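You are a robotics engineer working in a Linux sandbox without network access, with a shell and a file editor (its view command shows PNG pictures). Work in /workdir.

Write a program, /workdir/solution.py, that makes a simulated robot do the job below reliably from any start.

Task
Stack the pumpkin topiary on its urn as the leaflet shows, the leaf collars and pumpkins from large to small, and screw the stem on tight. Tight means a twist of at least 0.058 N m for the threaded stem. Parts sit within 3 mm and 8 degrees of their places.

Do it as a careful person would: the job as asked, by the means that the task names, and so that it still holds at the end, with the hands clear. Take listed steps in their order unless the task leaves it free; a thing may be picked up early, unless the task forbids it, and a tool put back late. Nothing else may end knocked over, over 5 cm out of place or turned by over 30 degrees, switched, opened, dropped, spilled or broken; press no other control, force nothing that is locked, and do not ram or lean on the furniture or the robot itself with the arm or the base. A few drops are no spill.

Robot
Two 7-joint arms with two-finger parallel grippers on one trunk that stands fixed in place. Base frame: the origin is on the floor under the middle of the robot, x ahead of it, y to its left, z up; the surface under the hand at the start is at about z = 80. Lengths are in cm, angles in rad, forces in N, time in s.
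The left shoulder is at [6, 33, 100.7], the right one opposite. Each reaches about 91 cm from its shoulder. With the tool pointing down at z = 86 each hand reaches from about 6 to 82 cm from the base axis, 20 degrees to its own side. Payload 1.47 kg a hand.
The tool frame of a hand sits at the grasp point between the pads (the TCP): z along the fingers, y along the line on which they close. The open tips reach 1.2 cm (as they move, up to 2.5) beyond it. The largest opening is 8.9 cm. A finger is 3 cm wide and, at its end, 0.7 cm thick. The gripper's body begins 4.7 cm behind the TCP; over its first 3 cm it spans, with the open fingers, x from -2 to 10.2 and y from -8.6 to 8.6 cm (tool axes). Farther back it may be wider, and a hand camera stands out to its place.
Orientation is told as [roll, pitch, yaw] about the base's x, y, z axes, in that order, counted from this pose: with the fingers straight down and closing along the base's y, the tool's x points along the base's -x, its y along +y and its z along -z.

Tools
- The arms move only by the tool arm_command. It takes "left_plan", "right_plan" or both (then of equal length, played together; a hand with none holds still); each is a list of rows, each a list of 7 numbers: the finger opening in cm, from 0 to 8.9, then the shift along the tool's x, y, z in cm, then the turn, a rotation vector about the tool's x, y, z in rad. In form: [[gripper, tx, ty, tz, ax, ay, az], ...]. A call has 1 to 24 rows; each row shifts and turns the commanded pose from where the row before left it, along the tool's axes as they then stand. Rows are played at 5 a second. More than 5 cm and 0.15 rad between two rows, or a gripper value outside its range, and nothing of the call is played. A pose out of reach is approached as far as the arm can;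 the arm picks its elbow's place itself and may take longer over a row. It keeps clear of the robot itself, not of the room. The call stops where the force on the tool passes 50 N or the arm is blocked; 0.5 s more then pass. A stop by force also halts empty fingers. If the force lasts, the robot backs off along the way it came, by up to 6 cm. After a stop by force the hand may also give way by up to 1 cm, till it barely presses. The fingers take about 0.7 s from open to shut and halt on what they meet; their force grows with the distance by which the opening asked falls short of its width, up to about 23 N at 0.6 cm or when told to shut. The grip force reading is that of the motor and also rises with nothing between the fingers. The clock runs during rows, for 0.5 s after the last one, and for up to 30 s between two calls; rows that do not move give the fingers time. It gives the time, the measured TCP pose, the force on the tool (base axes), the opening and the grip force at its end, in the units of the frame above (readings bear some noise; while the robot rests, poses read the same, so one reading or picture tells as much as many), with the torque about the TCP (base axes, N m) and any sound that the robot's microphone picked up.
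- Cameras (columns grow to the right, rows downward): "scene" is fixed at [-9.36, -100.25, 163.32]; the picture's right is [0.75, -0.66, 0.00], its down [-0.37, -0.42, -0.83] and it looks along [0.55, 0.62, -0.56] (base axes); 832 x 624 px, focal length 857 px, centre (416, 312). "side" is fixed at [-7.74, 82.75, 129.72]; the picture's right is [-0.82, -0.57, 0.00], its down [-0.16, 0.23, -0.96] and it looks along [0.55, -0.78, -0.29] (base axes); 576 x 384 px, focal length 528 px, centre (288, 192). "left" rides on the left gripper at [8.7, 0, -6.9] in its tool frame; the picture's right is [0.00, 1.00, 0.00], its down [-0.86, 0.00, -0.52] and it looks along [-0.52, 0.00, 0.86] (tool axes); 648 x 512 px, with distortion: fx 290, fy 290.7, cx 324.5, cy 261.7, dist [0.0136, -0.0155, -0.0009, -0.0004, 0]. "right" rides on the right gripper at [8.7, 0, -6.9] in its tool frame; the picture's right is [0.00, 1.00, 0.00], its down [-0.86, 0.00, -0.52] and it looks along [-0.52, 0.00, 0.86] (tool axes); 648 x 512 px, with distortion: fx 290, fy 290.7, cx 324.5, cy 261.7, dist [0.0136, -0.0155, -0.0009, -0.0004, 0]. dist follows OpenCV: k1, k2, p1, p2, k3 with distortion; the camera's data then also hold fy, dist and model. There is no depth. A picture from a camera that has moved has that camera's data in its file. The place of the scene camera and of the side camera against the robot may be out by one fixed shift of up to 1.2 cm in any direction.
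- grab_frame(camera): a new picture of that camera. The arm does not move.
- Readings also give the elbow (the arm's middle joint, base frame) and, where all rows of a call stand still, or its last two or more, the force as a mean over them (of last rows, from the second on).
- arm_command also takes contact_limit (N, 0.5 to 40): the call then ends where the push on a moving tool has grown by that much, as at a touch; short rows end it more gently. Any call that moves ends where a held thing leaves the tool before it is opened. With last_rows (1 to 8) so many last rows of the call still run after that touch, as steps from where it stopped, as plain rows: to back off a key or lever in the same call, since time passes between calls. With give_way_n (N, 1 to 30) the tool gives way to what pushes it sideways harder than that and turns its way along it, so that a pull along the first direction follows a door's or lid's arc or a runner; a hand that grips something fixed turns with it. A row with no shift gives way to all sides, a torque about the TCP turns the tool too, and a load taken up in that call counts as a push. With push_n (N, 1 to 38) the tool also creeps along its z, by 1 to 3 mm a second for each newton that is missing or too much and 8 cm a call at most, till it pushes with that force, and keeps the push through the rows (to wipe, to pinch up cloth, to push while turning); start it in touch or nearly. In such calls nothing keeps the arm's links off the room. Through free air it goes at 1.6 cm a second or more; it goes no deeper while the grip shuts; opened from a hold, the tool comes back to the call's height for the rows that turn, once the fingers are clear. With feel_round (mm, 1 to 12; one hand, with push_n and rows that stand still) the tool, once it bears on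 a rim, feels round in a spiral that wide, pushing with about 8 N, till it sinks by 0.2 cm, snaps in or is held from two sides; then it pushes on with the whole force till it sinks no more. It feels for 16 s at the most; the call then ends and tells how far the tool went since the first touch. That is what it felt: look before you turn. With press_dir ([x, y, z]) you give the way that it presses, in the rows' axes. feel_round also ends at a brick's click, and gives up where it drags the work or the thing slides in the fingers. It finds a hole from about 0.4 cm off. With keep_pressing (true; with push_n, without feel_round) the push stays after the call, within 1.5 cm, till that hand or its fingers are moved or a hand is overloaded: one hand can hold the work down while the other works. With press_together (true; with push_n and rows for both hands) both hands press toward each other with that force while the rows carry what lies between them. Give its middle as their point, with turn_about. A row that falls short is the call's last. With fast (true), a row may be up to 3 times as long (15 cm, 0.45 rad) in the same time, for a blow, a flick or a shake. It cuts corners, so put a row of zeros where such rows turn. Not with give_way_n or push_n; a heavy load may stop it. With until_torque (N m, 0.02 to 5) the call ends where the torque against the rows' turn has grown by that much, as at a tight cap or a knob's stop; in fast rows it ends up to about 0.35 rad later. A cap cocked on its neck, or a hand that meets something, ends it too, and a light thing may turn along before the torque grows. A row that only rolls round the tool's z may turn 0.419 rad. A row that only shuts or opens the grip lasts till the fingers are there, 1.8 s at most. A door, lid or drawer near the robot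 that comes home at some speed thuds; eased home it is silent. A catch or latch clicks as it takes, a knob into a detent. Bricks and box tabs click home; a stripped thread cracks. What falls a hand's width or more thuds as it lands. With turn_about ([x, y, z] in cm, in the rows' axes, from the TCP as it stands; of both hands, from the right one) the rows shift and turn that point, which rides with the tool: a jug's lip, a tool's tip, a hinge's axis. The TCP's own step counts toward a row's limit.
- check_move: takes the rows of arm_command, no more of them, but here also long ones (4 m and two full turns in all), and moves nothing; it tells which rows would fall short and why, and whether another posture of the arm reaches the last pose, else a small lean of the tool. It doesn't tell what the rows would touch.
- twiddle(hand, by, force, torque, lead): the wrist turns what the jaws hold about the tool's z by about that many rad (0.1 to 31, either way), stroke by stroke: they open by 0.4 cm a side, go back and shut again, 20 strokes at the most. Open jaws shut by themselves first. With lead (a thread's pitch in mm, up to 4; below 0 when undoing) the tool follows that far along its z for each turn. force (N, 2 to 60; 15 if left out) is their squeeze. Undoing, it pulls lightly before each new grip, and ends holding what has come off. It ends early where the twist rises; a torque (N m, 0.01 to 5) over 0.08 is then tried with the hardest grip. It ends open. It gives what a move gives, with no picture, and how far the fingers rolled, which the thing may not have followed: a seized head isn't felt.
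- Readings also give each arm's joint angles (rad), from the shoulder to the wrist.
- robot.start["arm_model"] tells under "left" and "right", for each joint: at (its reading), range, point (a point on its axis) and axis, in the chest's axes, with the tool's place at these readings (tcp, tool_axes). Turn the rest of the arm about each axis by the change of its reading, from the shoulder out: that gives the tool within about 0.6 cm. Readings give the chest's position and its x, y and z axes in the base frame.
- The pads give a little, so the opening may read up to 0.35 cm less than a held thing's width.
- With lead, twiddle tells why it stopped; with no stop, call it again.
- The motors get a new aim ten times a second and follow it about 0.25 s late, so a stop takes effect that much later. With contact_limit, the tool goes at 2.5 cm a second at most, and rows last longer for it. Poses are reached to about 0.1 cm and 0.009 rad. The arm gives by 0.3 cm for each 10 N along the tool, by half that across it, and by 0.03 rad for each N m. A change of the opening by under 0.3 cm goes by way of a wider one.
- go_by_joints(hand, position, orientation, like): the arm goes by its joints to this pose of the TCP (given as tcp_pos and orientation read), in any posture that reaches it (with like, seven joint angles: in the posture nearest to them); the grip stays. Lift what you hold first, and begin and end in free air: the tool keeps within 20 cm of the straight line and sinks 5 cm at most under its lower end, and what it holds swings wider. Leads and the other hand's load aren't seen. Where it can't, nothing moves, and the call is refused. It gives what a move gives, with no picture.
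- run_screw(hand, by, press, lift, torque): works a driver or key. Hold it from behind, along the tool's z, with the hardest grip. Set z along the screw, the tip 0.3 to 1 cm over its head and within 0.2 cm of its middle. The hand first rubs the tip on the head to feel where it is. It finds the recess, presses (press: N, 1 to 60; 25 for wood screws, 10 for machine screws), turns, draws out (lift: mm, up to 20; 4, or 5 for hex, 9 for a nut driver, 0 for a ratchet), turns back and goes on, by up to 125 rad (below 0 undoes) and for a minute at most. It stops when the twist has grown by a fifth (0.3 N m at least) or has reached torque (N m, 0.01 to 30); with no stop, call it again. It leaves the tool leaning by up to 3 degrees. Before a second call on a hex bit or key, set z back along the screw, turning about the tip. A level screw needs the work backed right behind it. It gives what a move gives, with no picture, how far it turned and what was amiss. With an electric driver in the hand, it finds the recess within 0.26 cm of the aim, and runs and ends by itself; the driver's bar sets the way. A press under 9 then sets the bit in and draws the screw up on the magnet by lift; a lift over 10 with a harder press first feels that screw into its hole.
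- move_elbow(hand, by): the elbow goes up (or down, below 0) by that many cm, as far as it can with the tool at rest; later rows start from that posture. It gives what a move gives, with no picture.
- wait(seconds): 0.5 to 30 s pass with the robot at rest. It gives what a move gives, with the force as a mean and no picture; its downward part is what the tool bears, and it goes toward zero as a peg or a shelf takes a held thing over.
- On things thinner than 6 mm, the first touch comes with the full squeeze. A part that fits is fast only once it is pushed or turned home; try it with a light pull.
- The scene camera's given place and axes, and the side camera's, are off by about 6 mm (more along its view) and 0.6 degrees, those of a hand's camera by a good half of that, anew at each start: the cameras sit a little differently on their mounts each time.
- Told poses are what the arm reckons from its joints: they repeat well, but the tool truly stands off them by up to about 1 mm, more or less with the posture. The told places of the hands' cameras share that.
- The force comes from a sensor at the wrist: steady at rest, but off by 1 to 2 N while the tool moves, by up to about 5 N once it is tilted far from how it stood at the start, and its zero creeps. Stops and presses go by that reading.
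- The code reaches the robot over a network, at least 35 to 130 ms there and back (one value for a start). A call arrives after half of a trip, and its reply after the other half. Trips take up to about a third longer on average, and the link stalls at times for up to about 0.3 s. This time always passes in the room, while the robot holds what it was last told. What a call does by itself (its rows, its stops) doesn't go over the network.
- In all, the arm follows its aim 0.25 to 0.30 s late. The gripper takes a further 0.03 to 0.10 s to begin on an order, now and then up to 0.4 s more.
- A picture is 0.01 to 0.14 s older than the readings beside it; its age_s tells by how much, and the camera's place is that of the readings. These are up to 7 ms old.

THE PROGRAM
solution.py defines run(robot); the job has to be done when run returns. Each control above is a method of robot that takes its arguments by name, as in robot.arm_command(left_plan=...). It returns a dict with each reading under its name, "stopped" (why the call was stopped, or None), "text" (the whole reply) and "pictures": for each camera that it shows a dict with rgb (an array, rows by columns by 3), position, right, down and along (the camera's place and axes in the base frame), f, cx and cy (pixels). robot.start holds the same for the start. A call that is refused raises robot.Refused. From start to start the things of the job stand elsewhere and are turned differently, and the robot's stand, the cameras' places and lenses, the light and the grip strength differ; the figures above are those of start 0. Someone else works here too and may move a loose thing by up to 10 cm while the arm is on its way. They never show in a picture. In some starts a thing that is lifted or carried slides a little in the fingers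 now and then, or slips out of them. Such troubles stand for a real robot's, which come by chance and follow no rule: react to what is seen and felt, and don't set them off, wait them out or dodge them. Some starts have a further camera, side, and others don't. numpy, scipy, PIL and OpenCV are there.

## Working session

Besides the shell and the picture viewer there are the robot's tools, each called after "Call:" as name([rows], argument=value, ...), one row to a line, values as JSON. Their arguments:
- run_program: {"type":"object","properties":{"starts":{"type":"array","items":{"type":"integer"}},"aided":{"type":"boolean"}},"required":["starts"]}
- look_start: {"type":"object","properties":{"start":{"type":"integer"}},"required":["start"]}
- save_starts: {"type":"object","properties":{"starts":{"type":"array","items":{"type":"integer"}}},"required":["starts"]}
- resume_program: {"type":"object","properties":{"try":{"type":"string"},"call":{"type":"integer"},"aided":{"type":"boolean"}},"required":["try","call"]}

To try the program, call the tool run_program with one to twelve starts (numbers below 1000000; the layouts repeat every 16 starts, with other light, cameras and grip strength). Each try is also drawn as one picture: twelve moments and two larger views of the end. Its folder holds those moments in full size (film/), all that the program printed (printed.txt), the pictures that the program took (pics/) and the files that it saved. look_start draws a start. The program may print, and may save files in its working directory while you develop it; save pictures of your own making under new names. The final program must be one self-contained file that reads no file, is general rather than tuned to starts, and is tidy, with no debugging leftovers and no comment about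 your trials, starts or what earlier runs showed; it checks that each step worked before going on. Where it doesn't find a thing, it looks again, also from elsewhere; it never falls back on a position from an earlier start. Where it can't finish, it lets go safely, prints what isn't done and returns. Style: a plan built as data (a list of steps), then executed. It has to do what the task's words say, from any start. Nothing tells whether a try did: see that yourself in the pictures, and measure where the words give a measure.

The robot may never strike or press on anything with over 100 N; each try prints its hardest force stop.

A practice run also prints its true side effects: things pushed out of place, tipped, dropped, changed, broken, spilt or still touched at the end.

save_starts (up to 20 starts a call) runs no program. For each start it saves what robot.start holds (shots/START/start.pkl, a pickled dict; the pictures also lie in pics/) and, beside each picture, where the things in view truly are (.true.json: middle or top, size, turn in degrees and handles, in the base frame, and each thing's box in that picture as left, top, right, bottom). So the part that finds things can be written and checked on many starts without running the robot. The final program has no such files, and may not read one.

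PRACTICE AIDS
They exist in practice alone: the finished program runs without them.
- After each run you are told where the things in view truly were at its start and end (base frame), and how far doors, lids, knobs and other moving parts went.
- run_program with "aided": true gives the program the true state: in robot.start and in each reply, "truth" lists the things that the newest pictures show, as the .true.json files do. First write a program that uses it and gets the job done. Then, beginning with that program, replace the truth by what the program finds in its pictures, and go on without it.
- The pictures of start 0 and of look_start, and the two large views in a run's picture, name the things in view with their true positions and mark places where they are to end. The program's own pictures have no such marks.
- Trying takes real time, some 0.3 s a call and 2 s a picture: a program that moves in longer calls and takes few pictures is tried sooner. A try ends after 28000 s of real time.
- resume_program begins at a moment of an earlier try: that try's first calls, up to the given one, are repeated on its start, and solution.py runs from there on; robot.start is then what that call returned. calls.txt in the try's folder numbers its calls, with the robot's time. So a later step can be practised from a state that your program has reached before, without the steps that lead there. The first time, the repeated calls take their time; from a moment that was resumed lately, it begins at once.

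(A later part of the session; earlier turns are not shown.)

```bash
cd /workdir && sed -n 520,910p solution.py
```

```text
        return gap

    def way_is_free(self, a, b, margin):
        count = int(np.abs(b - a).max() / 0.025) + 2
        return self.clearance(np.linspace(a, b, count)).min() >= margin

    def find_way(self, goal):
        """Postures that lead to the goal through free air. A part is carried as low as can be, so that it can't fall far;
        all other ways but short ones go over the top."""
        start = self.q
        ends = self.clearance(np.array([start, goal])).min()
        short = norm(self.arm.pose(goal).p - self.pose.p) < 15 and np.abs(goal - start).max() < 1
        for margin in (min(3.0, ends - 0.3), min(1.0, ends - 0.3)):
            if short and self.way_is_free(start, goal, margin):
                return [goal]
            for height in CARRY_ZS if self.part else ():
                up, over = (self.levelled(q, height, margin) for q in (start, goal))
                way = self.way_through(up, self.level_vias((up + over) / 2, height), over, 2.5)
                if way:
                    return [*way, goal]
            up, over = (self.levelled(q, max(CRUISE_Z, self.arm.pose(q).p[2]), margin) for q in (start, goal))
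            for spread in (0.25, 0.5, 0.8):
                way = self.way_through(up, (up + over) / 2 + self.rig.random.normal(0, spread, (60, 7)), over, margin)
                if way:
                    return [*way, goal]
        return None

    def way_through(self, a, vias, b, margin):
        """The free way between two postures: straight, or else through the nearest of the vias that serves."""
        if self.way_is_free(a, b, margin):
            return [a, b]
        vias = vias[(self.clearance(vias) > margin) & (self.arm.slack(vias) > 0.1)]
        for via in sorted(vias, key=lambda v: norm(v - a) + norm(v - b))[:20]:
            if self.way_is_free(a, via, margin) and self.way_is_free(via, b, margin):
                return [a, via, b]
        return None

    def level_vias(self, q, height):
        """Postures like this one, with the tool at this height round about and well over the table."""
        pose = self.arm.pose(q)
        places = pose.p * (1, 1, 0) + lattice(16, 4, [height])
        places = places[places[:, 0] > NEAR_X]
        vias, miss, _ = self.arm.solve(np.tile(q, (len(places), 1)), places, pose.R, 6)
        return np.vstack([q, vias[miss < 0.01]])

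    def levelled(self, q, height, margin):
        """The posture with the tool drawn back, and up or down to this height, as far as the way is free."""
        pose, best = self.arm.pose(q), q
        rise = height - pose.p[2]
        back = unit((self.arm.points[0] - pose.p if rise > 0 else pose.R[:, 0]) * [1, 1, 0])
        margin = margin if rise > 0 else max(margin, 1.5)
        for drift in (0.3, 0.0, 0.8):
            now = q
            for by in np.linspace(0, rise, math.ceil(abs(rise) / 3) + 1)[1:]:
                step, miss, _ = self.arm.solve(now[None], pose.p + by * UP + abs(by) * drift * back, pose.R, 4)
                if miss[0] > 0.02 or self.arm.slack(step[0]) < 0.03 or not self.way_is_free(q, step[0], margin):
                    break
                now = step[0]
            if abs(self.arm.pose(now).p[2] - height) < abs(self.arm.pose(best).p[2] - height) - 0.1:
                best = now
        return best

    def travel(self, goal):
        """Goes by the joints to a posture."""
        way = self.find_way(goal)
        if way is None:
            raise Trouble(f"no free way for the {self.name} arm")
        for target in way:
            start = self.q
            legs = math.ceil(np.abs(target - start).max() - 0.015)
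            for q in np.linspace(start, target, legs + 1)[1:]:
                pose = self.arm.pose(q)
                angles = Rotation.from_matrix(pose.R @ FINGERS_DOWN).as_euler("xyz")
                reply = self.rig.call("go_by_joints", hand=self.name, position=pose.p.tolist(), like=q.tolist(),
                                      orientation=angles.tolist())
                if reply["stopped"]:
                    raise Trouble(f"the {self.name} arm was stopped: {reply['stopped']}")

    def play(self, rows, **options):
        for first in range(0, len(rows), 24):
            reply = self.rig.call("arm_command", **{f"{self.name}_plan": rows[first:first + 24]}, **options)
            if reply["stopped"]:
                break
        return reply["stopped"]

    def move(self, target, shift=3.5, **options):
        """Goes in a straight line. Gives the reason if it was stopped."""
        count = self.pose.steps_to(target, shift, 0.14)
        poses = [self.pose.towards(target, i / count) for i in range(count + 1)]
        return self.play(rows_along(poses, [self.asked_gap] * count), **options)

    def go(self, target, **options):
        """Goes in a straight line through free air."""
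        stopped = self.move(target, **options)
        if stopped:
            raise Trouble(f"the {self.name} arm was stopped: {stopped}")

    def swing(self, angle, twist, press=0):
        """Turns the held part clockwise round the vertical, gathering speed gently and pressing down with this force.
        Gives the reason if it was stopped, as it is when the twist has grown by this much."""
        down = self.pose.R.T @ -UP
        steps = np.minimum(0.035 * np.arange(1, 20), 0.11)
        steps = steps[:np.searchsorted(np.cumsum(steps), angle) + 1]
        steps, options = steps * angle / steps.sum(), {}
        if press:
            steps, options = [0, 0, *steps], {"push_n": press, "press_dir": down.tolist()}
        rows = [[self.asked_gap, 0, 0, 0, *(step * down).tolist()] for step in steps]
        return self.play(rows, turn_about=self.held.p.tolist(), until_torque=twist, **options)

    def grip(self, gap):
        self.asked_gap = float(np.clip(gap, 0, WIDE_OPEN))
        if abs(self.asked_gap - self.gap) > 0.15:
            self.play([[self.asked_gap, 0, 0, 0, 0, 0, 0]])

    def follow(self, q, legs, gap, ignore=()):
        """Tries straight moves in thought. Each leg is (positions, axes), one per posture.
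        Gives the last postures and the least clearance, joint slack and ease on the way."""
        p, R = self.arm.tool_of(*self.arm.links(q))
        carried = gripper_balls(gap)[1]
        clear, slack, ease = self.clearance(q, carried, ignore), self.arm.slack(q), np.ones(len(q))
        for to_p, to_R in legs:
            spin = turn_vector(R.transpose(0, 2, 1) @ to_R)
            count = max(1, math.ceil(max(norm(to_p - p).max() / 2.5, norm(spin).max() / 0.15)))
            for share in np.arange(1, count + 1) / count:
                q, miss, easy = self.arm.solve(q, p + share * (to_p - p), R @ turn(share * spin), 2)
                clear = np.minimum(clear, self.clearance(q, carried, ignore))
                slack = np.minimum(slack, self.arm.slack(q))
                ease = np.minimum(ease, np.where(miss < 0.004, easy, 0))
            p, R = to_p, to_R
        return q, clear, slack, ease

    def best_way(self, ways, gap, costs=0.0, ignore=(), least=0.5):
        """Of several ways, each a list of tool poses, gives the best one as a Route, or None."""
        if not ways:
            return None
        p = np.array([[pose.p for pose in way] for way in ways])
        R = np.array([[pose.R for pose in way] for way in ways])
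        q, index = self.arm.postures(p[:, 0], R[:, 0])
        near, miss, _ = self.arm.solve(np.tile(self.q, (len(ways), 1)), p[:, 0], R[:, 0], 14)
        q, index = np.vstack([q, near[miss < 2e-3]]), np.concatenate([index, np.flatnonzero(miss < 2e-3)])
        if len(q) == 0:
            return None
        legs = [(p[index, k], R[index, k]) for k in range(1, p.shape[1])]
        _, clear, slack, ease = self.follow(q, legs or [(p[index, 0], R[index, 0])], gap, ignore)
        cost = (np.zeros(len(ways)) + costs)[index]
        cost += 2 / np.clip(clear, 0.2, 4) + 0.15 / np.clip(slack, 0.05, 0.5) + 0.06 / np.clip(ease, 0.01, 0.2)
        cost += 0.06 * np.abs(q - self.q).sum(1) + 0.2 * np.abs(q[:, 2]) + 1.5 * np.maximum(np.abs(q[:, 1]) - 1.3, 0)
        cost[(clear < least) | (slack < 0.1) | (ease < 0.06)] = np.inf
        best = int(np.argmin(cost))
        return Route(self, float(cost[best]), q[best], ways[index[best]], int(index[best])) if np.isfinite(cost[best]) else None

    def enter(self, route):
        """Goes to the beginning of a route."""
        if route is None:
            raise Trouble(f"the {self.name} arm can't get there")
        self.travel(route.posture)

    def park(self):
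        places = [[Pose(np.array([x, self.side * y, z]), tool_axes(self.side * yaw, 0))]
                  for x, y, z in ((30, 44, 114), (26, 52, 116)) for yaw in (-0.9, -0.45, 0.45, 0.9)]
        if min(norm(way[0].p - self.pose.p) for way in places) > 3:
            self.enter(self.best_way(places, self.gap))


class Rig:
    """The robot with its newest readings."""

    def __init__(self, robot):
        self.robot, self.readings = robot, robot.start
        self.space, self.random = Space(), np.random.default_rng(0)
        self.hands = {name: Hand(self, name) for name in HANDS}

    def call(self, control, **arguments):
        try:
            self.readings = getattr(self.robot, control)(**arguments)
        except self.robot.Refused as refusal:
            raise Trouble(f"{control} was refused: {refusal}") from refusal
        return self.readings


# ---------------------------------------------------------------- the hands' cameras on their mounts

# Straight outline edges of the wide open finger at +y, in the tool frame; the free side is to their right in the picture.
FINGER_EDGES = np.array([
    [[1.521, 4.60, 1.092], [1.521, 4.95, 1.092]], [[1.524, 5.198, 0.80], [1.524, 5.198, -0.35]],
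    [[0.800, 5.834, -0.90], [0.805, 5.840, -2.35]], [[-0.90, 4.48, 1.187], [0.90, 4.48, 1.187]],
    [[-1.526, 4.475, -2.20], [-1.524, 4.48, 0.70]], [[-1.53, 4.85, -2.755], [-1.53, 4.65, -2.755]]])


def peak_places(scores, offsets):
    """For each row of scores, the offset of its peak, refined by a parabola, and the peak's height."""
    k = np.clip(scores.argmax(1), 1, scores.shape[1] - 2)
    a, b, c = (scores[np.arange(len(k)), k + d] for d in (-1, 0, 1))
    return offsets[k] + (offsets[1] - offsets[0]) * np.clip(0.5 * (a - c) / np.minimum(a - 2 * b + c, -1e-9), -1, 1), b


def nudged(pose, step):
    return pose @ Pose(np.array(step[:3]), turn(step[3:6]))


def find_mount(views):
    """Where a hand's camera sits in the tool frame, from the outline of the open fingers. None if that isn't seen."""
    view, grey = views[0], np.mean([v.rgb.mean(2) for v in views], 0)
    edges = np.concatenate([FINGER_EDGES, FINGER_EDGES[:, ::-1] * [1, -1, 1]])
    share = np.linspace(0, 1, 8)[:, None]
    points = (edges[:, None, 0] * (1 - share) + edges[:, None, 1] * share).reshape(-1, 3)
    ahead = points + 0.01 * np.repeat(unit(edges[:, 1] - edges[:, 0]), 8, 0)
    outward = unit(view.project(ahead, MOUNT) - view.project(points, MOUNT))[:, ::-1] * [1, -1]

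    steps = np.arange(-1.44, 1.45, 0.12)
    shifts = np.stack(np.meshgrid(steps, steps, steps), -1).reshape(-1, 1, 3)
    blurred, pixels = cv2.GaussianBlur(np.log(grey + 10), (0, 0), 2), view.project(points - shifts, MOUNT)
    contrast = sample(blurred, pixels + 3 * outward) - sample(blurred, pixels - 3 * outward)
    mount = MOUNT.shifted(shifts[contrast.mean(1).argmax(), 0])

    smooth = cv2.GaussianBlur(grey, (0, 0), 0.8)
    for reach in (6, 3, 2, 2):
        offsets, pixels = np.arange(-reach - 1, reach + 1.01, 0.25), view.project(points, mount)
        profile = sample(smooth, pixels[:, None] + offsets[:, None] * outward[:, None])
        found, strength = peak_places(profile[:, 8:] - profile[:, :-8], offsets[4:-4])
        seen, targets = view.inside(pixels, 4) & (strength > 4), pixels + found[:, None] * outward

        def misses(step):
            pose = nudged(mount, step)
            off = ((view.project(points, pose) - targets) * outward).sum(1)
            return np.concatenate([(off + step[6]) * seen, [step[6]], 15 * turn_vector(MOUNT.R.T @ pose.R)])
        fit = least_squares(misses, np.zeros(7), loss="soft_l1", f_scale=0.25)
        mount = nudged(mount, fit.x)
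    return mount if (seen & (np.abs(fit.fun[:len(seen)]) < 0.6)).mean() > 0.8 else None


# ---------------------------------------------------------------- colours

# Mean and spread of (log brightness, log red/green, log green/blue), counted from the tone of the boards.
PALETTE = (
    ("wood", (-0.8, 0.19, 0.035), (0.35, 0.02, 0.035)),
    ("wood", (-0.8, 0.153, -0.028), (0.35, 0.018, 0.026)),
    ("wood", (-0.65, 0.11, -0.082), (0.3, 0.02, 0.025)),
    ("wood", (-0.35, 0.055, -0.14), (0.2, 0.03, 0.028)),
    ("board", (-0.25, 0.0, 0.0), (0.35, 0.018, 0.024)),
    ("felt", (-0.15, 0.28, -0.19), (0.35, 0.03, 0.025)),
    ("felt", (0.1, -0.1, -0.08), (0.35, 0.016, 0.018)),
    ("felt", (-0.5, 0.185, 0.27), (0.35, 0.025, 0.035)),
    ("paper", (0.0, -0.11, -0.24), (0.35, 0.025, 0.03)),
    ("crate", (-1.5, 0.01, -0.17), (0.4, 0.04, 0.04)),
    ("crate", (-1.45, 0.07, -0.11), (0.25, 0.03, 0.035)),
    ("moss", (-0.7, -0.14, 0.09), (0.35, 0.022, 0.035)),
    ("green", (-0.45, -0.32, -0.16), (0.4, 0.04, 0.035)),
    ("white", (-0.05, -0.065, -0.105), (0.35, 0.02, 0.028)),
    ("teal", (-0.7, -0.8, -0.31), (0.4, 0.16, 0.045)),
    ("brown", (-0.65, 0.125, 0.055), (0.4, 0.018, 0.026)),
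    ("orange", (-1.0, 0.52, 0.37), (0.45, 0.09, 0.11)),
    ("red", (-1.0, 0.65, -0.1), (0.45, 0.18, 0.06)),
    ("twine", (-0.55, 0.082, 0.11), (0.38, 0.018, 0.028)),
    ("bark", (-1.2, 0.01, -0.08), (0.33, 0.028, 0.036)),
)
GROUND = ("wood", "board", "felt")
LOOK_ALIKE = {"white": ("white", "felt"), "bark": ("bark", "crate")}
BOARD_OVER_WOOD = (-0.16, 0.02)


def tones_of(rgb, blur):
    logs = np.log(cv2.GaussianBlur(rgb, (0, 0), blur) + 4)
    return np.stack([logs.mean(-1), logs[..., 0] - logs[..., 1], logs[..., 1] - logs[..., 2]], -1)


def colour_shares(tones):
    """For each colour of the palette, how likely it is that these tones show it."""
    odds, channels = {}, cv2.split(tones)
    for name, mean, spread in PALETTE:
        apart = 1 + sum(((channel - m) / s) ** 2 for channel, m, s in zip(channels, mean, spread)) / 6
        odds[name] = odds.get(name, 0) + 1 / (math.prod(spread) * np.square(np.square(apart)))
    total = sum(odds.values()) + 6
    return {name: (255 * value / total).astype(np.uint8) for name, value in odds.items()}


def find_board_tone(views):
    """The tone of the boards in one camera's pictures: the tan cluster that is brighter than the table."""
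    places = grid_points(np.arange(42, 78, 0.5), np.arange(-58, 28, 0.5), BOARD_Z)
    tones = np.vstack([sample(tones_of(view.rgb, 1.5), view.project(places))[view.sees(places)] for view in views])
    table = np.median(tones[tones[:, 1] > np.median(tones[:, 1])], 0)
    tones = tones[tones[:, 0] > table[0] + 0.1]
    tone = table[1:] + BOARD_OVER_WOOD
    for reach in (0.07, 0.05, 0.04, 0.03, 0.03):
        near = tones[norm(tones[:, 1:] - tone) < reach]
        if len(near) < 300:
            return None
        tone = np.median(near[:, 1:], 0)
    return np.array([np.percentile(near[:, 0], 75), *tone], np.float32)
# ---------------------------------------------------------------- finding things from above

def ring_mean(image, inner, outer):
    """At each cell of a map, the mean over a ring round it."""
    reach = np.arange(-int(outer / MAP_STEP), int(outer / MAP_STEP) + 1) * MAP_STEP
    apart = np.hypot(reach[:, None], reach)
    kernel = ((apart >= inner) & (apart <= outer)).astype(np.float32)
    return cv2.filter2D(image, -1, kernel / kernel.sum(), borderType=cv2.BORDER_REPLICATE)


class Overlay:
    """Views laid over each other on a level plane; the steeper a view, the more it counts."""

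    def __init__(self, views, z):
        places = grid_points(MAP_XS, MAP_YS, z)
        self.views, self.z = views, z
        self.pixels = [view.project(places).astype(np.float32) for view in views]
        self.weights = np.array([view.sees(places) * unit(view.camera.p - places)[..., 2] ** 6 for view in views], np.float32)

    def layers(self, image_of):
        return np.array([cv2.remap(image_of(view), pixels, None, cv2.INTER_LINEAR) for view, pixels in zip(self.views, self.pixels)])

    def mean(self, layers):
        return (layers * self.weights).sum(0) / (self.weights.sum(0) + 0.003)

    def share(self, *colours):
        return self.mean(self.layers(lambda view: view.share(*colours)))

    def darkness(self, core, inner, outer):
        """How much darker a spot is than the ring round it."""
        light = self.layers(lambda view: view.tones[..., 0])
        return self.mean(np.array([np.clip(ring_mean(one, inner, outer) - ring_mean(one, 0, core), -1, 1) for one in light]))


def likeness(overlay, part):
    """A map of how much each place looks like the middle of this part, from 0 to about 1."""
    own, ground = overlay.share(part.colour), overlay.share(*GROUND)
    if part.kind == "urn":
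        return ring_mean(own, 0, 4.2) * (1 - ring_mean(own, 4.4, 5.5))
    if part.kind == "collar":
        hub = ring_mean(overlay.share("twine"), 0.5, 1.3) + 0.3 * np.clip(overlay.darkness(0.3, 0.6, 1.1), 0, 1)
        return np.sqrt(np.maximum(hub * ring_mean(own, 1.7, 0.7 * part.radius), 0))
    if part.kind == "pumpkin":
        around = ring_mean(ground + overlay.share("brown", "orange", "red"), 1.4 * part.radius, 2.2 * part.radius)
        return ring_mean(own, 0.3, 0.9 * part.radius) * (1 - ring_mean(own, 1.2 * part.radius, 1.7 * part.radius)) * around
    dark = np.clip(overlay.darkness(0.7, 1.5, 2.5) / 0.5, 0, 1)
    return ring_mean(own, 0, 0.8) * (0.4 + 0.6 * dark) * ring_mean(ground, 2.0, 4.5)


def spot(views, parts, count=3):
    """For each part, the places that look most like it as (likeness, place), the best first."""
    heights = {"urn": (MOSS_Z,), "collar": (81.5, 82.3), "pumpkin": (82.3, 83.4), "stem": (81.5, 82.3, 83.4)}
    overlays = {z: Overlay(views, z) for z in {z for part in parts for z in heights[part.kind]}}
    found = {}
    for part in parts:
        zs = heights[part.kind]
        scores = np.array([likeness(overlays[z], part) for z in zs])
        found[part] = []
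        for _ in range(count):
            k, i, j = np.unravel_index(scores.argmax(), scores.shape)
            found[part].append((float(scores[k, i, j]), np.array([MAP_XS[i], MAP_YS[j], zs[k]])))
            scores[:, np.hypot(MAP_XS[:, None] - MAP_XS[i], MAP_YS - MAP_YS[j]) < part.radius + 2] = 0
    return found


LEAFLET_RISE = 1.75
CLUTTER_HEIGHT = 15.0
TALLEST = 28.0


def map_room(views, places):
    """Maps of the height of the floor, of where it is bare, and of how high things on it may stand.
    Whatever is neither ground nor one of the job's things, at their places, is taken to be in the way."""
    cells = grid_points(MAP_XS[::4], MAP_YS[::4], TABLE_Z)
    overlay = Overlay(views, TABLE_Z + 0.4)
    ground, wood, felt, paper = (cv2.blur(overlay.share(*colours), (5, 5))[::4, ::4]
                                 for colours in (GROUND + ("brown",), ("wood", "brown", "board"), ("felt",), ("paper",)))
    loose = np.any([norm((cells - place)[..., :2]) < 1.3 * part.radius + 1.5 for part, place in places.items()], 0)

    def tidied(mask, speck, hole):
        mask = cv2.morphologyEx(mask.astype(np.uint8), cv2.MORPH_OPEN, np.ones((speck, speck)))
        return cv2.morphologyEx(mask, cv2.MORPH_CLOSE, np.ones((hole, hole))) > 0

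    taken = tidied((ground < 0.55) & ~loose & (cells[..., 0] > NEAR_X), 3, 7)
    leaflet = ndimage.binary_opening(tidied(taken & (paper > 0.5), 3, 11), np.ones((1, 21)))
    heights = np.where(taken, CLUTTER_HEIGHT, 0.0)
    depth = np.cumsum(ndimage.binary_dilation(leaflet) & taken, 0)
    on_slope = ndimage.binary_dilation(leaflet, iterations=3) & (heights > 0)
    heights[on_slope] = np.minimum(1 + LEAFLET_RISE * ndimage.maximum_filter(depth, (1, 5)), TALLEST)[on_slope]
    heights[cells[..., 0] > FAR_X] = TALLEST
    floor = np.full((len(MAP_XS), len(MAP_YS)), TABLE_Z)
    tan = tidied(Overlay(views, BOARD_Z).share("board") > 0.4, 5, 5)
    for contour in cv2.findContours(tan.astype(np.uint8), cv2.RETR_EXTERNAL, cv2.CHAIN_APPROX_SIMPLE)[0]:
        if cv2.contourArea(contour) * MAP_STEP ** 2 > 60:
            middle, size, angle = cv2.minAreaRect(contour)
            cv2.fillConvexPoly(floor, np.int32(np.rint(cv2.boxPoints((middle, np.add(size, 1), angle)))), BOARD_Z)
    bare = ((floor[::4, ::4] > TABLE_Z) | (wood > 0.45) | (loose & (felt < 0.5))) & (heights == 0)
    return floor, bare, TABLE_Z + heights


# ---------------------------------------------------------------- measuring things from close by
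```

```bash
cd /workdir && sed -n 910,1335p solution.py
```

```text
def profile_of(part):
    """(radius, height) along the side of a pumpkin, the stem or a collar's hub, from the bottom up."""
    if part.kind == "collar":
        return np.array([(1.3, -0.3), (1.3, 0.0), (1.3, 0.3), (1.3, 0.6), (1.27, 0.78), (1.0, 0.8)])
    if part.kind == "stem":
        return np.array([(0.8, -1.7), (0.98, -1.69), (0.95, -1.45), (0.8, -0.9), (0.72, -0.2), (0.7, 0.6), (0.75, 1.3),
                         (0.78, 1.69), (0.6, 1.7)])
    angles = np.linspace(-1.75, 1.75, 19)
    return np.stack([part.radius * (0.42 + 0.55 * np.cos(angles)), part.height / 2 * np.sin(angles)], -1)


def silhouette(part):
    """A trace that gives the points where a camera's sight grazes the part, and the normals there."""
    profile, outward = profile_of(part), circle(1, count=36)[1]
    slope = unit(unit(np.diff(profile, axis=0, prepend=profile[:1])) + unit(np.diff(profile, axis=0, append=profile[-1:])))
    mesh = np.stack([profile[:, :1, None] * outward + profile[:, 1:, None] * UP,
                     slope[:, 1:, None] * outward - slope[:, :1, None] * UP], 2)

    def trace(eye):
        facing = ((eye - mesh[:, :, 0]) * mesh[:, :, 1]).sum(-1)
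        grazed = []
        for a, b, at, to in ((facing[:-1], facing[1:], mesh[:-1], mesh[1:]),
                             (facing, np.roll(facing, 1, 1), mesh, np.roll(mesh, 1, 1))):
            turns = a * b < 0
            grazed.append(at[turns] + (a / (a - b + 1e-12))[turns, None, None] * (to - at)[turns])
        return np.concatenate(grazed).transpose(1, 0, 2)
    return trace


def rim(radius, z):
    """A trace of a circle on a top face, which shows only from above."""
    points, outward = circle(radius, z, max(20, int(12 * radius)))
    return lambda eye: (points, outward) if unit(eye - z * UP)[2] > 0.4 else (points[:0], outward[:0])


def traced(view, pose, trace):
    """The trace's points that the camera sees, their pixels, and the outward directions in the picture."""
    points, normals = trace(pose.inverse().apply(view.camera.p))
    seen = view.sees(pose.apply(points))
    pixels = view.project(pose.apply(points[seen]))
    return points[seen], pixels, unit(view.project(pose.apply(points[seen] + 0.01 * normals[seen])) - pixels)


def colour_edge(*colours):
    """An edge is scored from the pixels just inside and just outside it; this one by where these colours end."""
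    def score(view, inner, outer):
        image = view.share(*colours)
        return sample(image, inner) - sample(image, outer)
    return score


def hole_edge(view, inner, outer):
    return np.tanh((sample(view.tones, outer) - sample(view.tones, inner))[..., 0] / 0.6)


def body_edge(*colours):
    """Any step in tone, and more so where these colours end."""
    def score(view, inner, outer):
        contrast = norm((sample(view.tones, outer) - sample(view.tones, inner)) / (0.5, 0.09, 0.15))
        return 0.6 * np.tanh(contrast) + 0.4 * colour_edge(*colours)(view, inner, outer)
    return score


def colours_of(part):
    """The colours that the gripped body of a part may show."""
    return ("twine",) if part.kind == "collar" else LOOK_ALIKE.get(part.colour, (part.colour,))


def outlines_of(part):
    """What a thing shows from most sides, as pairs of a trace and its edge."""
    if part.kind == "urn":
        return [(rim(MOSS_RADIUS, 0), colour_edge("moss")), (rim(4.88, -0.2), body_edge("white", "paper", "felt"))]
    return [(silhouette(part), body_edge(*colours_of(part)))]


def search(views, pose, shifts, outlines, width):
    """The mean edge score of the outlines, each a trace and its edge, for each shift of the pose."""
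    total, count = np.zeros(len(shifts)), 0
    for view in views:
        for trace, edge in outlines:
            points, _, outward = traced(view, pose, trace)
            pixels = view.project(pose.apply(points) + shifts[:, None])
            total += edge(view, pixels - width * outward, pixels + width * outward).sum(1)
            count += len(points)
    return total / max(count, 1)


def settle(views, pose, outlines, stiffness, reaches=(6, 4, 3, 2)):
    """Fits the pose to the edges near its outlines. Stiffness holds back shifts along x, y, z and tilts.
    Gives the pose and, for each outline, the share of it that lies on an edge."""
    first = pose
    for reach in reaches:
        offsets, marks = np.arange(-reach - 0.5, reach + 0.6, 0.5), []
        for kind, (trace, edge) in enumerate(outlines):
            for view in views:
                points, pixels, outward = traced(view, pose, trace)
                along = pixels[:, None] + offsets[:, None] * outward[:, None]
                found, strength = peak_places(edge(view, along - 1.5 * outward[:, None], along + 1.5 * outward[:, None]), offsets)
                marks.append((view, points, outward, pixels + found[:, None] * outward, np.clip(2.5 * strength - 0.25, 0, 1), kind))

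        def moved(step):
            return Pose(pose.p + step[:3], pose.R @ turn([*step[3:5], 0]))

        def misses(step, weighted=True):
            now = moved(step)
            return [(((view.project(now.apply(points)) - targets) * outward).sum(1) + step[5 + kind]) * (weight if weighted else 1)
                    for view, points, outward, targets, weight, kind in marks]

        def costs(step):
            now = moved(step)
            drift = np.concatenate([now.p - first.p, turn_vector(first.R.T @ now.R)[:2]]) * np.array(stiffness)[[0, 1, 2, 3, 3]]
            return np.concatenate([m / (1 + (m / reach * 2) ** 2) ** 0.35 for m in misses(step)] + [drift, 2 * step[5:]])
        step = least_squares(costs, np.zeros(5 + len(outlines)), max_nfev=8).x
        on_edge = [(np.abs(miss) < 2) * mark[4] for miss, mark in zip(misses(step, False), marks)]
        pose = moved(step)
    shares = [np.concatenate(on_edge[k * len(views):(k + 1) * len(views)]) for k in range(len(outlines))]
    return pose, [share.sum() / max(len(share), 15) for share in shares]


def hole_darkness(views, middles, axes):
    """How plainly a hole shows at each of these places, each with its axis."""
    total = np.zeros(len(middles))
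    side = unit(np.cross(axes, (0.8, 0.6, 0.01)))
    ring = np.einsum("ka,nab->nkb", circle(HOLE_RADIUS, count=12)[0][:, :2], np.stack([side, np.cross(axes, side)], 1))
    for view in views:
        inner, outer = (view.project(middles[:, None] + size * ring) for size in (0.55, 1.5))
        facing = (unit(view.camera.p - middles) * axes).sum(-1)
        total += np.sort(hole_edge(view, inner, outer), 1)[:, 1:7].mean(1) * (facing > 0.3) * view.sees(middles)
    return total / len(views)


def shows_at(views, part, pose):
    """Whether the part's outline shows at this pose, and better there than round about."""
    shifts = lattice(3, 0.25, [0])
    scores = search(views, pose, shifts, outlines_of(part), 2.5)
    return scores[norm(shifts) < 0.4].max() > max(0.35, scores[norm(shifts) > 1].max())


def measure_urn(views, place):
    outlines = outlines_of(URN)
    pose, shifts = Pose(np.array([*place[:2], MOSS_Z]), np.eye(3)), lattice(11.1, 0.3, [0])
    pose = pose.shifted(shifts[search(views, pose, shifts, outlines, 2.5).argmax()])
    pose, shares = settle(views, pose, outlines, (0, 0, 5, 1000), (3, 2, 2))
    return Pose(np.array([*pose.p[:2], MOSS_Z]), np.eye(3)), np.mean(shares)


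def measure_collar(views, part, place):
    tops = np.array([*place[:2], 0]) + lattice(1.35, 0.15, np.arange(81.4, 83.1, 0.25))
    top = tops[hole_darkness(views, tops, np.tile(UP, (len(tops), 1))).argmax()]
    outlines = [(rim(HOLE_RADIUS, 0), hole_edge), (rim(HUB_RADIUS - 0.1, 0), colour_edge("twine"))]
    pose, (share, _) = settle(views, Pose(top, np.eye(3)), outlines, (0, 0, 0, 1000), (3, 2))

    leaves = np.vstack([circle(r, -LEAF_DEPTH, int(14 * r))[0] for r in np.arange(1.8, part.radius + 0.2, 0.22)])
    images = [cv2.GaussianBlur(np.dstack([view.share(part.colour), view.unblocked * (1 - view.share("twine"))]), (0, 0), 1.5)
              for view in views]
    best = np.zeros(3)
    for reach, step in ((0.42, 0.06), (0.06, 0.015)):
        tries = best + lattice(reach, step, np.arange(-1, 2) * step * 2)
        points = pose.p + (leaves - tries[:, None, 2:] * UP) @ turn(tries * (1, 1, 0)).transpose(0, 2, 1)
        leaf, seen = np.moveaxis([sample(image, view.project(points)) for view, image in zip(views, images)], -1, 0)
        seen = seen ** 4
        mean = (leaf * seen).sum(0) / (seen.sum(0) + 1e-3)
        best = tries[((seen * (leaf - mean) ** 2).sum((0, 2)) / (seen * (leaf - mean.mean()) ** 2 + 1e-6).sum((0, 2))).argmin()]
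    return Pose(pose.p, turn(best * (1, 1, 0))).backed(part.height / 2), share * min(1, 3 * mean.mean())


def measure_pumpkin(views, part, place):
    body, = outlines_of(part)
    pose, shifts = Pose(np.array([*place[:2], TABLE_Z + part.height / 2]), np.eye(3)), lattice(1.5, 0.3, [0, 0.45, 0.9])
    pose = pose.shifted(shifts[search(views, pose, shifts, [body], 6).argmax()])
    pose, (share,) = settle(views, pose, [body], (0, 0, 0, 30), (8, 5))
    depth = 0.82 * part.height / 2
    axes = np.vstack([circle(math.sin(tilt), math.cos(tilt), int(1 + 120 * math.sin(tilt)))[0] for tilt in np.arange(0, 1.3, 0.05)])
    darkness = hole_darkness(views, pose.p + depth * axes, axes)
    if darkness.max() > 0.3:
        pose = Pose(pose.p, frame_along(axes[darkness.argmax()]))
        pose, (share, _) = settle(views, pose, [body, (rim(HOLE_RADIUS, depth), hole_edge)], (0, 0, 0, 0), (4, 3, 3))
    else:
        fits = [settle(views, Pose(pose.p, frame_along(axis)), [body], (0, 0, 0, 3)) for axis in circle(0.92, 0.39, 6)[0]]
        pose, (share,) = max(fits, key=lambda fit: fit[1])
        pose = Pose(pose.p, frame_along(pose.axis * np.sign(pose.axis[2])))
    inside = pose.p + circle(0.55 * part.radius, count=12)[0]
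    filling = np.mean([sample(view.share(*colours_of(part)), view.project(inside)) for view in views])
    return pose, share * min(1, 2.5 * filling)


def measure_stem(views, place):
    body, = outlines_of(STEM)
    standing = [(Pose(np.array([*place[:2], TABLE_Z + 1.7]), np.eye(3)), [body, (rim(0.78, 1.7), body[1])], 15)]
    lying = [(Pose(np.array([*place[:2], TABLE_Z + 0.9]), frame_along(axis)), [body], 10) for axis in circle(1, -0.06, 16)[0]]
    shifts, tries = lattice(1.8, 0.2, [0, BOARD_Z - TABLE_Z]), []
    for pose, outlines, stiffness in standing + lying:
        scores = search(views, pose, shifts, outlines, 3)
        tries.append((scores.max(), pose.shifted(shifts[scores.argmax()]), outlines, stiffness))
    tries = tries[:1] + sorted(tries[1:], key=lambda one: -one[0])[:4]
    fits = [settle(views, pose, outlines, (0, 0, 10, stiffness), (4, 3, 2)) for _, pose, outlines, stiffness in tries]
    pose, shares = max(fits, key=lambda fit: fit[1][0])
    return pose, shares[0]


def felt_under(views, part, pose):
    """A spot beside a collar on a fabric leaf that lies partly under it, or None."""
    felt = ndimage.binary_opening(Overlay(views, TABLE_Z).share("felt") > 0.5, np.ones((3, 3)))
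    cells = grid_points(MAP_XS, MAP_YS, TABLE_Z)
    beyond_rim = norm((cells - pose.p)[..., :2]) - part.radius
    under_rim = (beyond_rim < 0.2) & ((pose.p - cells) @ pose.axis < part.height / 2 + 0.45)
    patches = ndimage.label(felt)[0]
    depth = ndimage.distance_transform_edt(felt & np.isin(patches, patches[under_rim])) * MAP_STEP
    depth[np.abs(beyond_rim - 1.4) > 0.2] = 0
    return cells[np.unravel_index(depth.argmax(), depth.shape)] if depth.max() > 0.8 else None


def measure(views, part, place):
    """The pose of a part's middle, with z along its hole, and how well that fits the pictures, from 0 to 1."""
    if part.kind == "urn":
        return measure_urn(views, place)
    if part.kind == "stem":
        return measure_stem(views, place)
    return (measure_collar if part.kind == "collar" else measure_pumpkin)(views, part, place)


# ---------------------------------------------------------------- ways to take and put a part

YAWS = np.arange(24) * np.pi / 12
BACK_OFF = 6.0
STROKE = np.pi / 3
UPRIGHT, LYING = 0.09, 0.65
# Leans of the tool against the part's axis. With the camera on the low side, the rod passes the gripper's body.
THREADING_LEANS = {"collar": (0.66, 0.55, 0.3), "pumpkin": (0.66, 0.55, 0.3), "stem": (0.0, 0.3, 0.5, 0.7)}
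MOVING_LEANS = {"collar": (0.0, 0.35, -0.35, 0.6, -0.6), "pumpkin": (0.0, 0.35, -0.35, 0.65, -0.65, -0.95),
                "stem": (0.0, 0.35, -0.35, -0.8, -0.95, -1.1)}
LOOKS = ((0, -0.2), (2, -0.55), (0, 0.1), (0, 0.4), (7, -0.2), (7, 0.3), (6, 0.6), (13, 0.6))


@dataclass
class Grasp:
    """A part's pose, the tool's lean against it, the route to take it and the route to put it where it is to go."""
    pose: Pose
    lean: float
    take: Route
    put: Route

    @property
    def cost(self):
        return self.take.cost + self.put.cost


def opening_for(part):
    return part.grip_width + 2.2


def with_level_y(pose):
    return Pose(pose.p, turn([0, 0, math.atan2(pose.axis[1], pose.axis[0])]) @ turn([0, angle_between(UP, pose.axis), 0]))


def tool_at(part, pose, yaw, lean):
    """The tool's pose that holds a part by its axis, as deep as the finger tips may go."""
    sine, cosine = math.sin(lean), math.cos(lean)
    height, offset, lowest = {"collar": (0.6, 1.5 * sine, -0.1), "pumpkin": (0.0, 0.6 * sine, 0.4 - part.height / 2),
                              "stem": (0.7, 0.0, -0.6) if abs(lean) < 0.5 else (0.9, -0.9 * sine, -1.35)}[part.kind]
    bite = min(1.3, (height - lowest - FINGER_HALF_WIDTH * abs(sine) + offset * sine) / cosine)
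    axes = tool_axes(yaw, lean)
    return pose @ Pose(height * UP - axes @ (offset, 0, tip_reach(part.grip_width) - bite), axes)


def finger_room(space, part, tool):
    """How free the fingers are round a part and on their way to it; below zero they would touch something."""
    corners = [(x, side * (gap / 2 + y), tip_reach(gap)) for gap in (part.grip_width, opening_for(part))
               for x in (-FINGER_HALF_WIDTH, FINGER_HALF_WIDTH) for side in (-1, 1) for y in (0, FINGER_TIP)]
    corners, balls = tool.apply(corners), gripper_balls(opening_for(part))[0]
    if (corners[:, 2] - space.floor_at(corners)).min() < 0.05:
        return -np.inf
    return space.gaps(tool.apply(balls[:, :3]), balls[:, 3], (part,), floor=False).min() - 0.15


def table_route(hand, part, poses, lean, yaws=YAWS):
    """The best route down to a part at one of these poses on the table and away again, or None."""
    space, ways, costs = hand.rig.space, [], []
    for pose, yaw in product(poses, yaws):
        tool = tool_at(part, pose, yaw, lean)
        room = finger_room(space, part, tool)
        if room > 0 and tool.axis[2] < -0.35:
            away = tool.shifted(UP).backed(BACK_OFF)
            load = np.vstack([balls_of(part, pose.shifted(UP + share * (away.p - tool.p - UP))) for share in (0.3, 0.6, 1)])
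            squeeze = -min(space.gaps(load[:, :3], load[:, 3], (part,), floor=False).min() - 0.3, 0)
            ways.append([away, tool.backed(2), tool])
            costs.append(1 / min(room + 0.3, 2) + 4 * squeeze + 0.4 * abs(lean) + 3 * abs(tool.R[2, 1]))
    return hand.best_way(ways, opening_for(part), costs, (part,), least=0.3)


def seat_of(part, urn):
    """The pose of a part in the finished topiary."""
    below = sum(other.height for other in STACK[:STACK.index(part)])
    return urn.shifted((below + part.height / 2) * UP)


def over_rod(part, urn, gap):
    return urn.shifted((ROD_TOP_Z - MOSS_Z + gap + part.height / 2) * UP)


def rod_route(hand, part, lean):
    """The best route from a look at the urn over the rod, down to the part's seat and away, or None.
    For the stem it takes in the swing of a stroke."""
    urn, ways = hand.rig.space.poses[URN], []
    for yaw in YAWS:
        over, seat = (tool_at(part, pose, yaw, lean) for pose in (over_rod(part, urn, 2.2), seat_of(part, urn)))
        if part is STEM:
            swung = tool_at(part, seat_of(part, urn).shifted(UP), yaw - STROKE, lean)
            ending = [seat.backed(4.5), seat, swung, swung.backed(3.5)]
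        else:
            ending = [seat, seat.backed(BACK_OFF + 1)]
        ways.append([over.shifted(UP - (3 + 9 * lean) * heading(yaw)), over, *ending])
    return hand.best_way(ways, opening_for(part), 2 * lean * (part is STEM), (part,), least=0.5)


def threading_grasp(hands, part, pose):
    """The best way to take a part straight to the rod; None if it is tilted or hemmed in."""
    if angle_between(pose.axis, UP) > UPRIGHT:
        return None
    pose, options = Pose(pose.p + (pose.axis - UP) * 0.45 * part.height, np.eye(3)), []
    for hand, lean in product(hands, THREADING_LEANS[part.kind]):
        put = rod_route(hand, part, lean)
        take = put and table_route(hand, part, [pose], lean)
        options.append(take and Grasp(pose, lean, take, put))
    return cheapest(options)


def handy_spots(hand, part):
    return hand.rig.space.free_spots(part, np.array([48, 18 * hand.side - 8, TABLE_Z]), 3)


def setting_route(hand, part, lean):
    """The best route that stands a part upright on a free spot from which it can be threaded, or None."""
    return table_route(hand, part, handy_spots(hand, part), lean)


def moving_grasp(hands, part, pose):
    """The best way to stand a part on a free spot. A pumpkin that leans a little rights itself, however it is held."""
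    poses = [with_level_y(pose)]
    if part.kind == "pumpkin" and angle_between(pose.axis, UP) < LYING:
        poses.append(Pose(pose.p, np.eye(3)))
    for taken_as in poses:
        takes = [(lean, table_route(hand, part, [taken_as], lean)) for hand in hands for lean in MOVING_LEANS[part.kind]]
        options = []
        for lean, take in sorted((one for one in takes if one[1]), key=lambda one: one[1].cost):
            if not options or take.cost < cheapest(options).cost - 2.5:
                put = setting_route(take.hand, part, lean)
                options += [Grasp(taken_as, lean, take, put)] if put else []
        if options:
            return cheapest(options)
    return None


def turning_grasp(hands, part, pose):
    """The best way to lay a lying part down on a free spot with its top toward the robot, so that it can be stood up."""
    if angle_between(pose.axis, UP) < LYING:
        return None
    taken_as, top, options = Pose(pose.p, np.eye(3)), math.atan2(pose.axis[1], pose.axis[0]), []
    for hand, about, lean in product(hands, (0, np.pi), (0.0, 0.35, -0.35)):
        take = table_route(hand, part, [taken_as], lean, [top + about])
        if take:
            spots = [spot.shifted((part.radius - part.height / 2) * UP) for spot in handy_spots(hand, part)]
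            put = table_route(hand, part, spots, lean, np.pi + about + np.linspace(-0.8, 0.8, 5))
            options.append(put and Grasp(taken_as, lean, take, put))
    return cheapest(options)


def sweeping_route(hand, part, pose):
    """The best route on which the shut fingers push a part along the table to where there is more room, or None."""
    space, fingers, ways, costs = hand.rig.space, gripper_balls(0)[0], [], []
    reach = max(part.radius, part.height / 2)
    for forward in circle(1, count=12)[1]:
        track = pose.p + np.linspace(-reach - 2, 5 - reach, 4)[:, None] * forward
        track[:, 2] = space.floor_at(track[:, None] + circle(2)[0]).max() + 0.2
        ahead = pose.p + np.outer((2, 4, 6), forward)
        if ahead[-1, 0] < min(NEAR_X, pose.p[0] - 1):
            continue
        room = space.gaps(ahead, reach, (part,), floor=False)
        steps = space.floor_at(ahead[:, None] + circle(reach + 1)[0]) > space.floor_at(pose.p)
        for yaw, lean in product(YAWS[::3], (0.0, 0.4, 0.8)):
            axes = tool_axes(yaw, lean)
            tools = [Pose(tip - axes @ (0, 0, tip_reach(0)) + FINGER_HALF_WIDTH * math.sin(lean) * UP, axes) for tip in track]
            middles = np.array([tool.apply(fingers[:, :3]) for tool in tools])
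            if min(space.gaps(middles[0], fingers[:, 3], floor=False).min(),
                   space.gaps(middles, fingers[:, 3], (part,), floor=False).min()) > 0.1:
                ways.append([tools[0].shifted(BACK_OFF * UP), tools[0], tools[-1], tools[-1].shifted(BACK_OFF * UP)])
                costs.append(lean - np.minimum(room, 10).mean() + 8 * steps.mean() + 3 * forward[0])
    return hand.best_way(ways, 0, costs, (part,))


def parting_route(hand, part, pose, felt, gaps):
    """The best route on which the fingers, opening through these gaps, part a collar from the fabric leaf under it:
    one tip comes down at felt and draws the leaf away, and the other, a little higher, keeps the collar back by its hub."""
    outward = unit((felt - pose.p) * (1, 1, 0))
    rise = pose.backed(-part.height / 2).p[2] - HUB_RADIUS * (pose.axis @ outward) - 0.4 - TABLE_Z
    ways = []
    for side in (1, -1):
        poses = []
        for gap in gaps:
            slant = math.asin(min(rise / (gap + 2 * FINGER_TIP), 0.6))
            y, z = side * (math.cos(slant) * outward - math.sin(slant) * UP), -math.cos(slant) * UP - math.sin(slant) * outward
            axes = np.column_stack([np.cross(y, z), y, z])
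            tip = axes @ (0, side * (gap / 2 + FINGER_TIP), tip_reach(gap))
            poses.append(Pose(felt + 0.6 * (gap - gaps[0]) * outward - tip, axes))
        ways.append([poses[0].shifted(BACK_OFF * UP), *poses])
    return hand.best_way(ways, gaps[-1], ignore=(part,), least=0.3)


def looking_route(hand, part, place):
    """The best route to three views of a place from above, or None."""
    ways, costs = [], []
    near, spread = (29.0, 7.0) if part is URN else (15.5, 5.0)
    for farther, lean in LOOKS:
        for yaw in YAWS[::2]:
            slant = max(0, lean + 0.15)
            middle = place + (near + farther) * (math.cos(slant) * UP - math.sin(slant) * heading(yaw))
            eyes = np.array([middle + spread * heading(yaw + angle) for angle in (np.pi, 1.05, -1.05)])
            sights = place + np.linspace(0.1, 1, 12)[:, None, None] * (eyes - place)
            hidden = (hand.rig.space.gaps(sights, 0.7 * part.radius, (part,), floor=False) < 0).any(0).sum()
            ways.append([tool_for_camera(eye, tool_axes(yaw, lean)) for eye in eyes])
            costs.append(1.2 * abs(lean + 0.2) + 0.25 * farther + 1.0 * hidden * (part is not URN))
    return hand.best_way(ways, WIDE_OPEN, costs, least=1.5)


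# ---------------------------------------------------------------- the job
```

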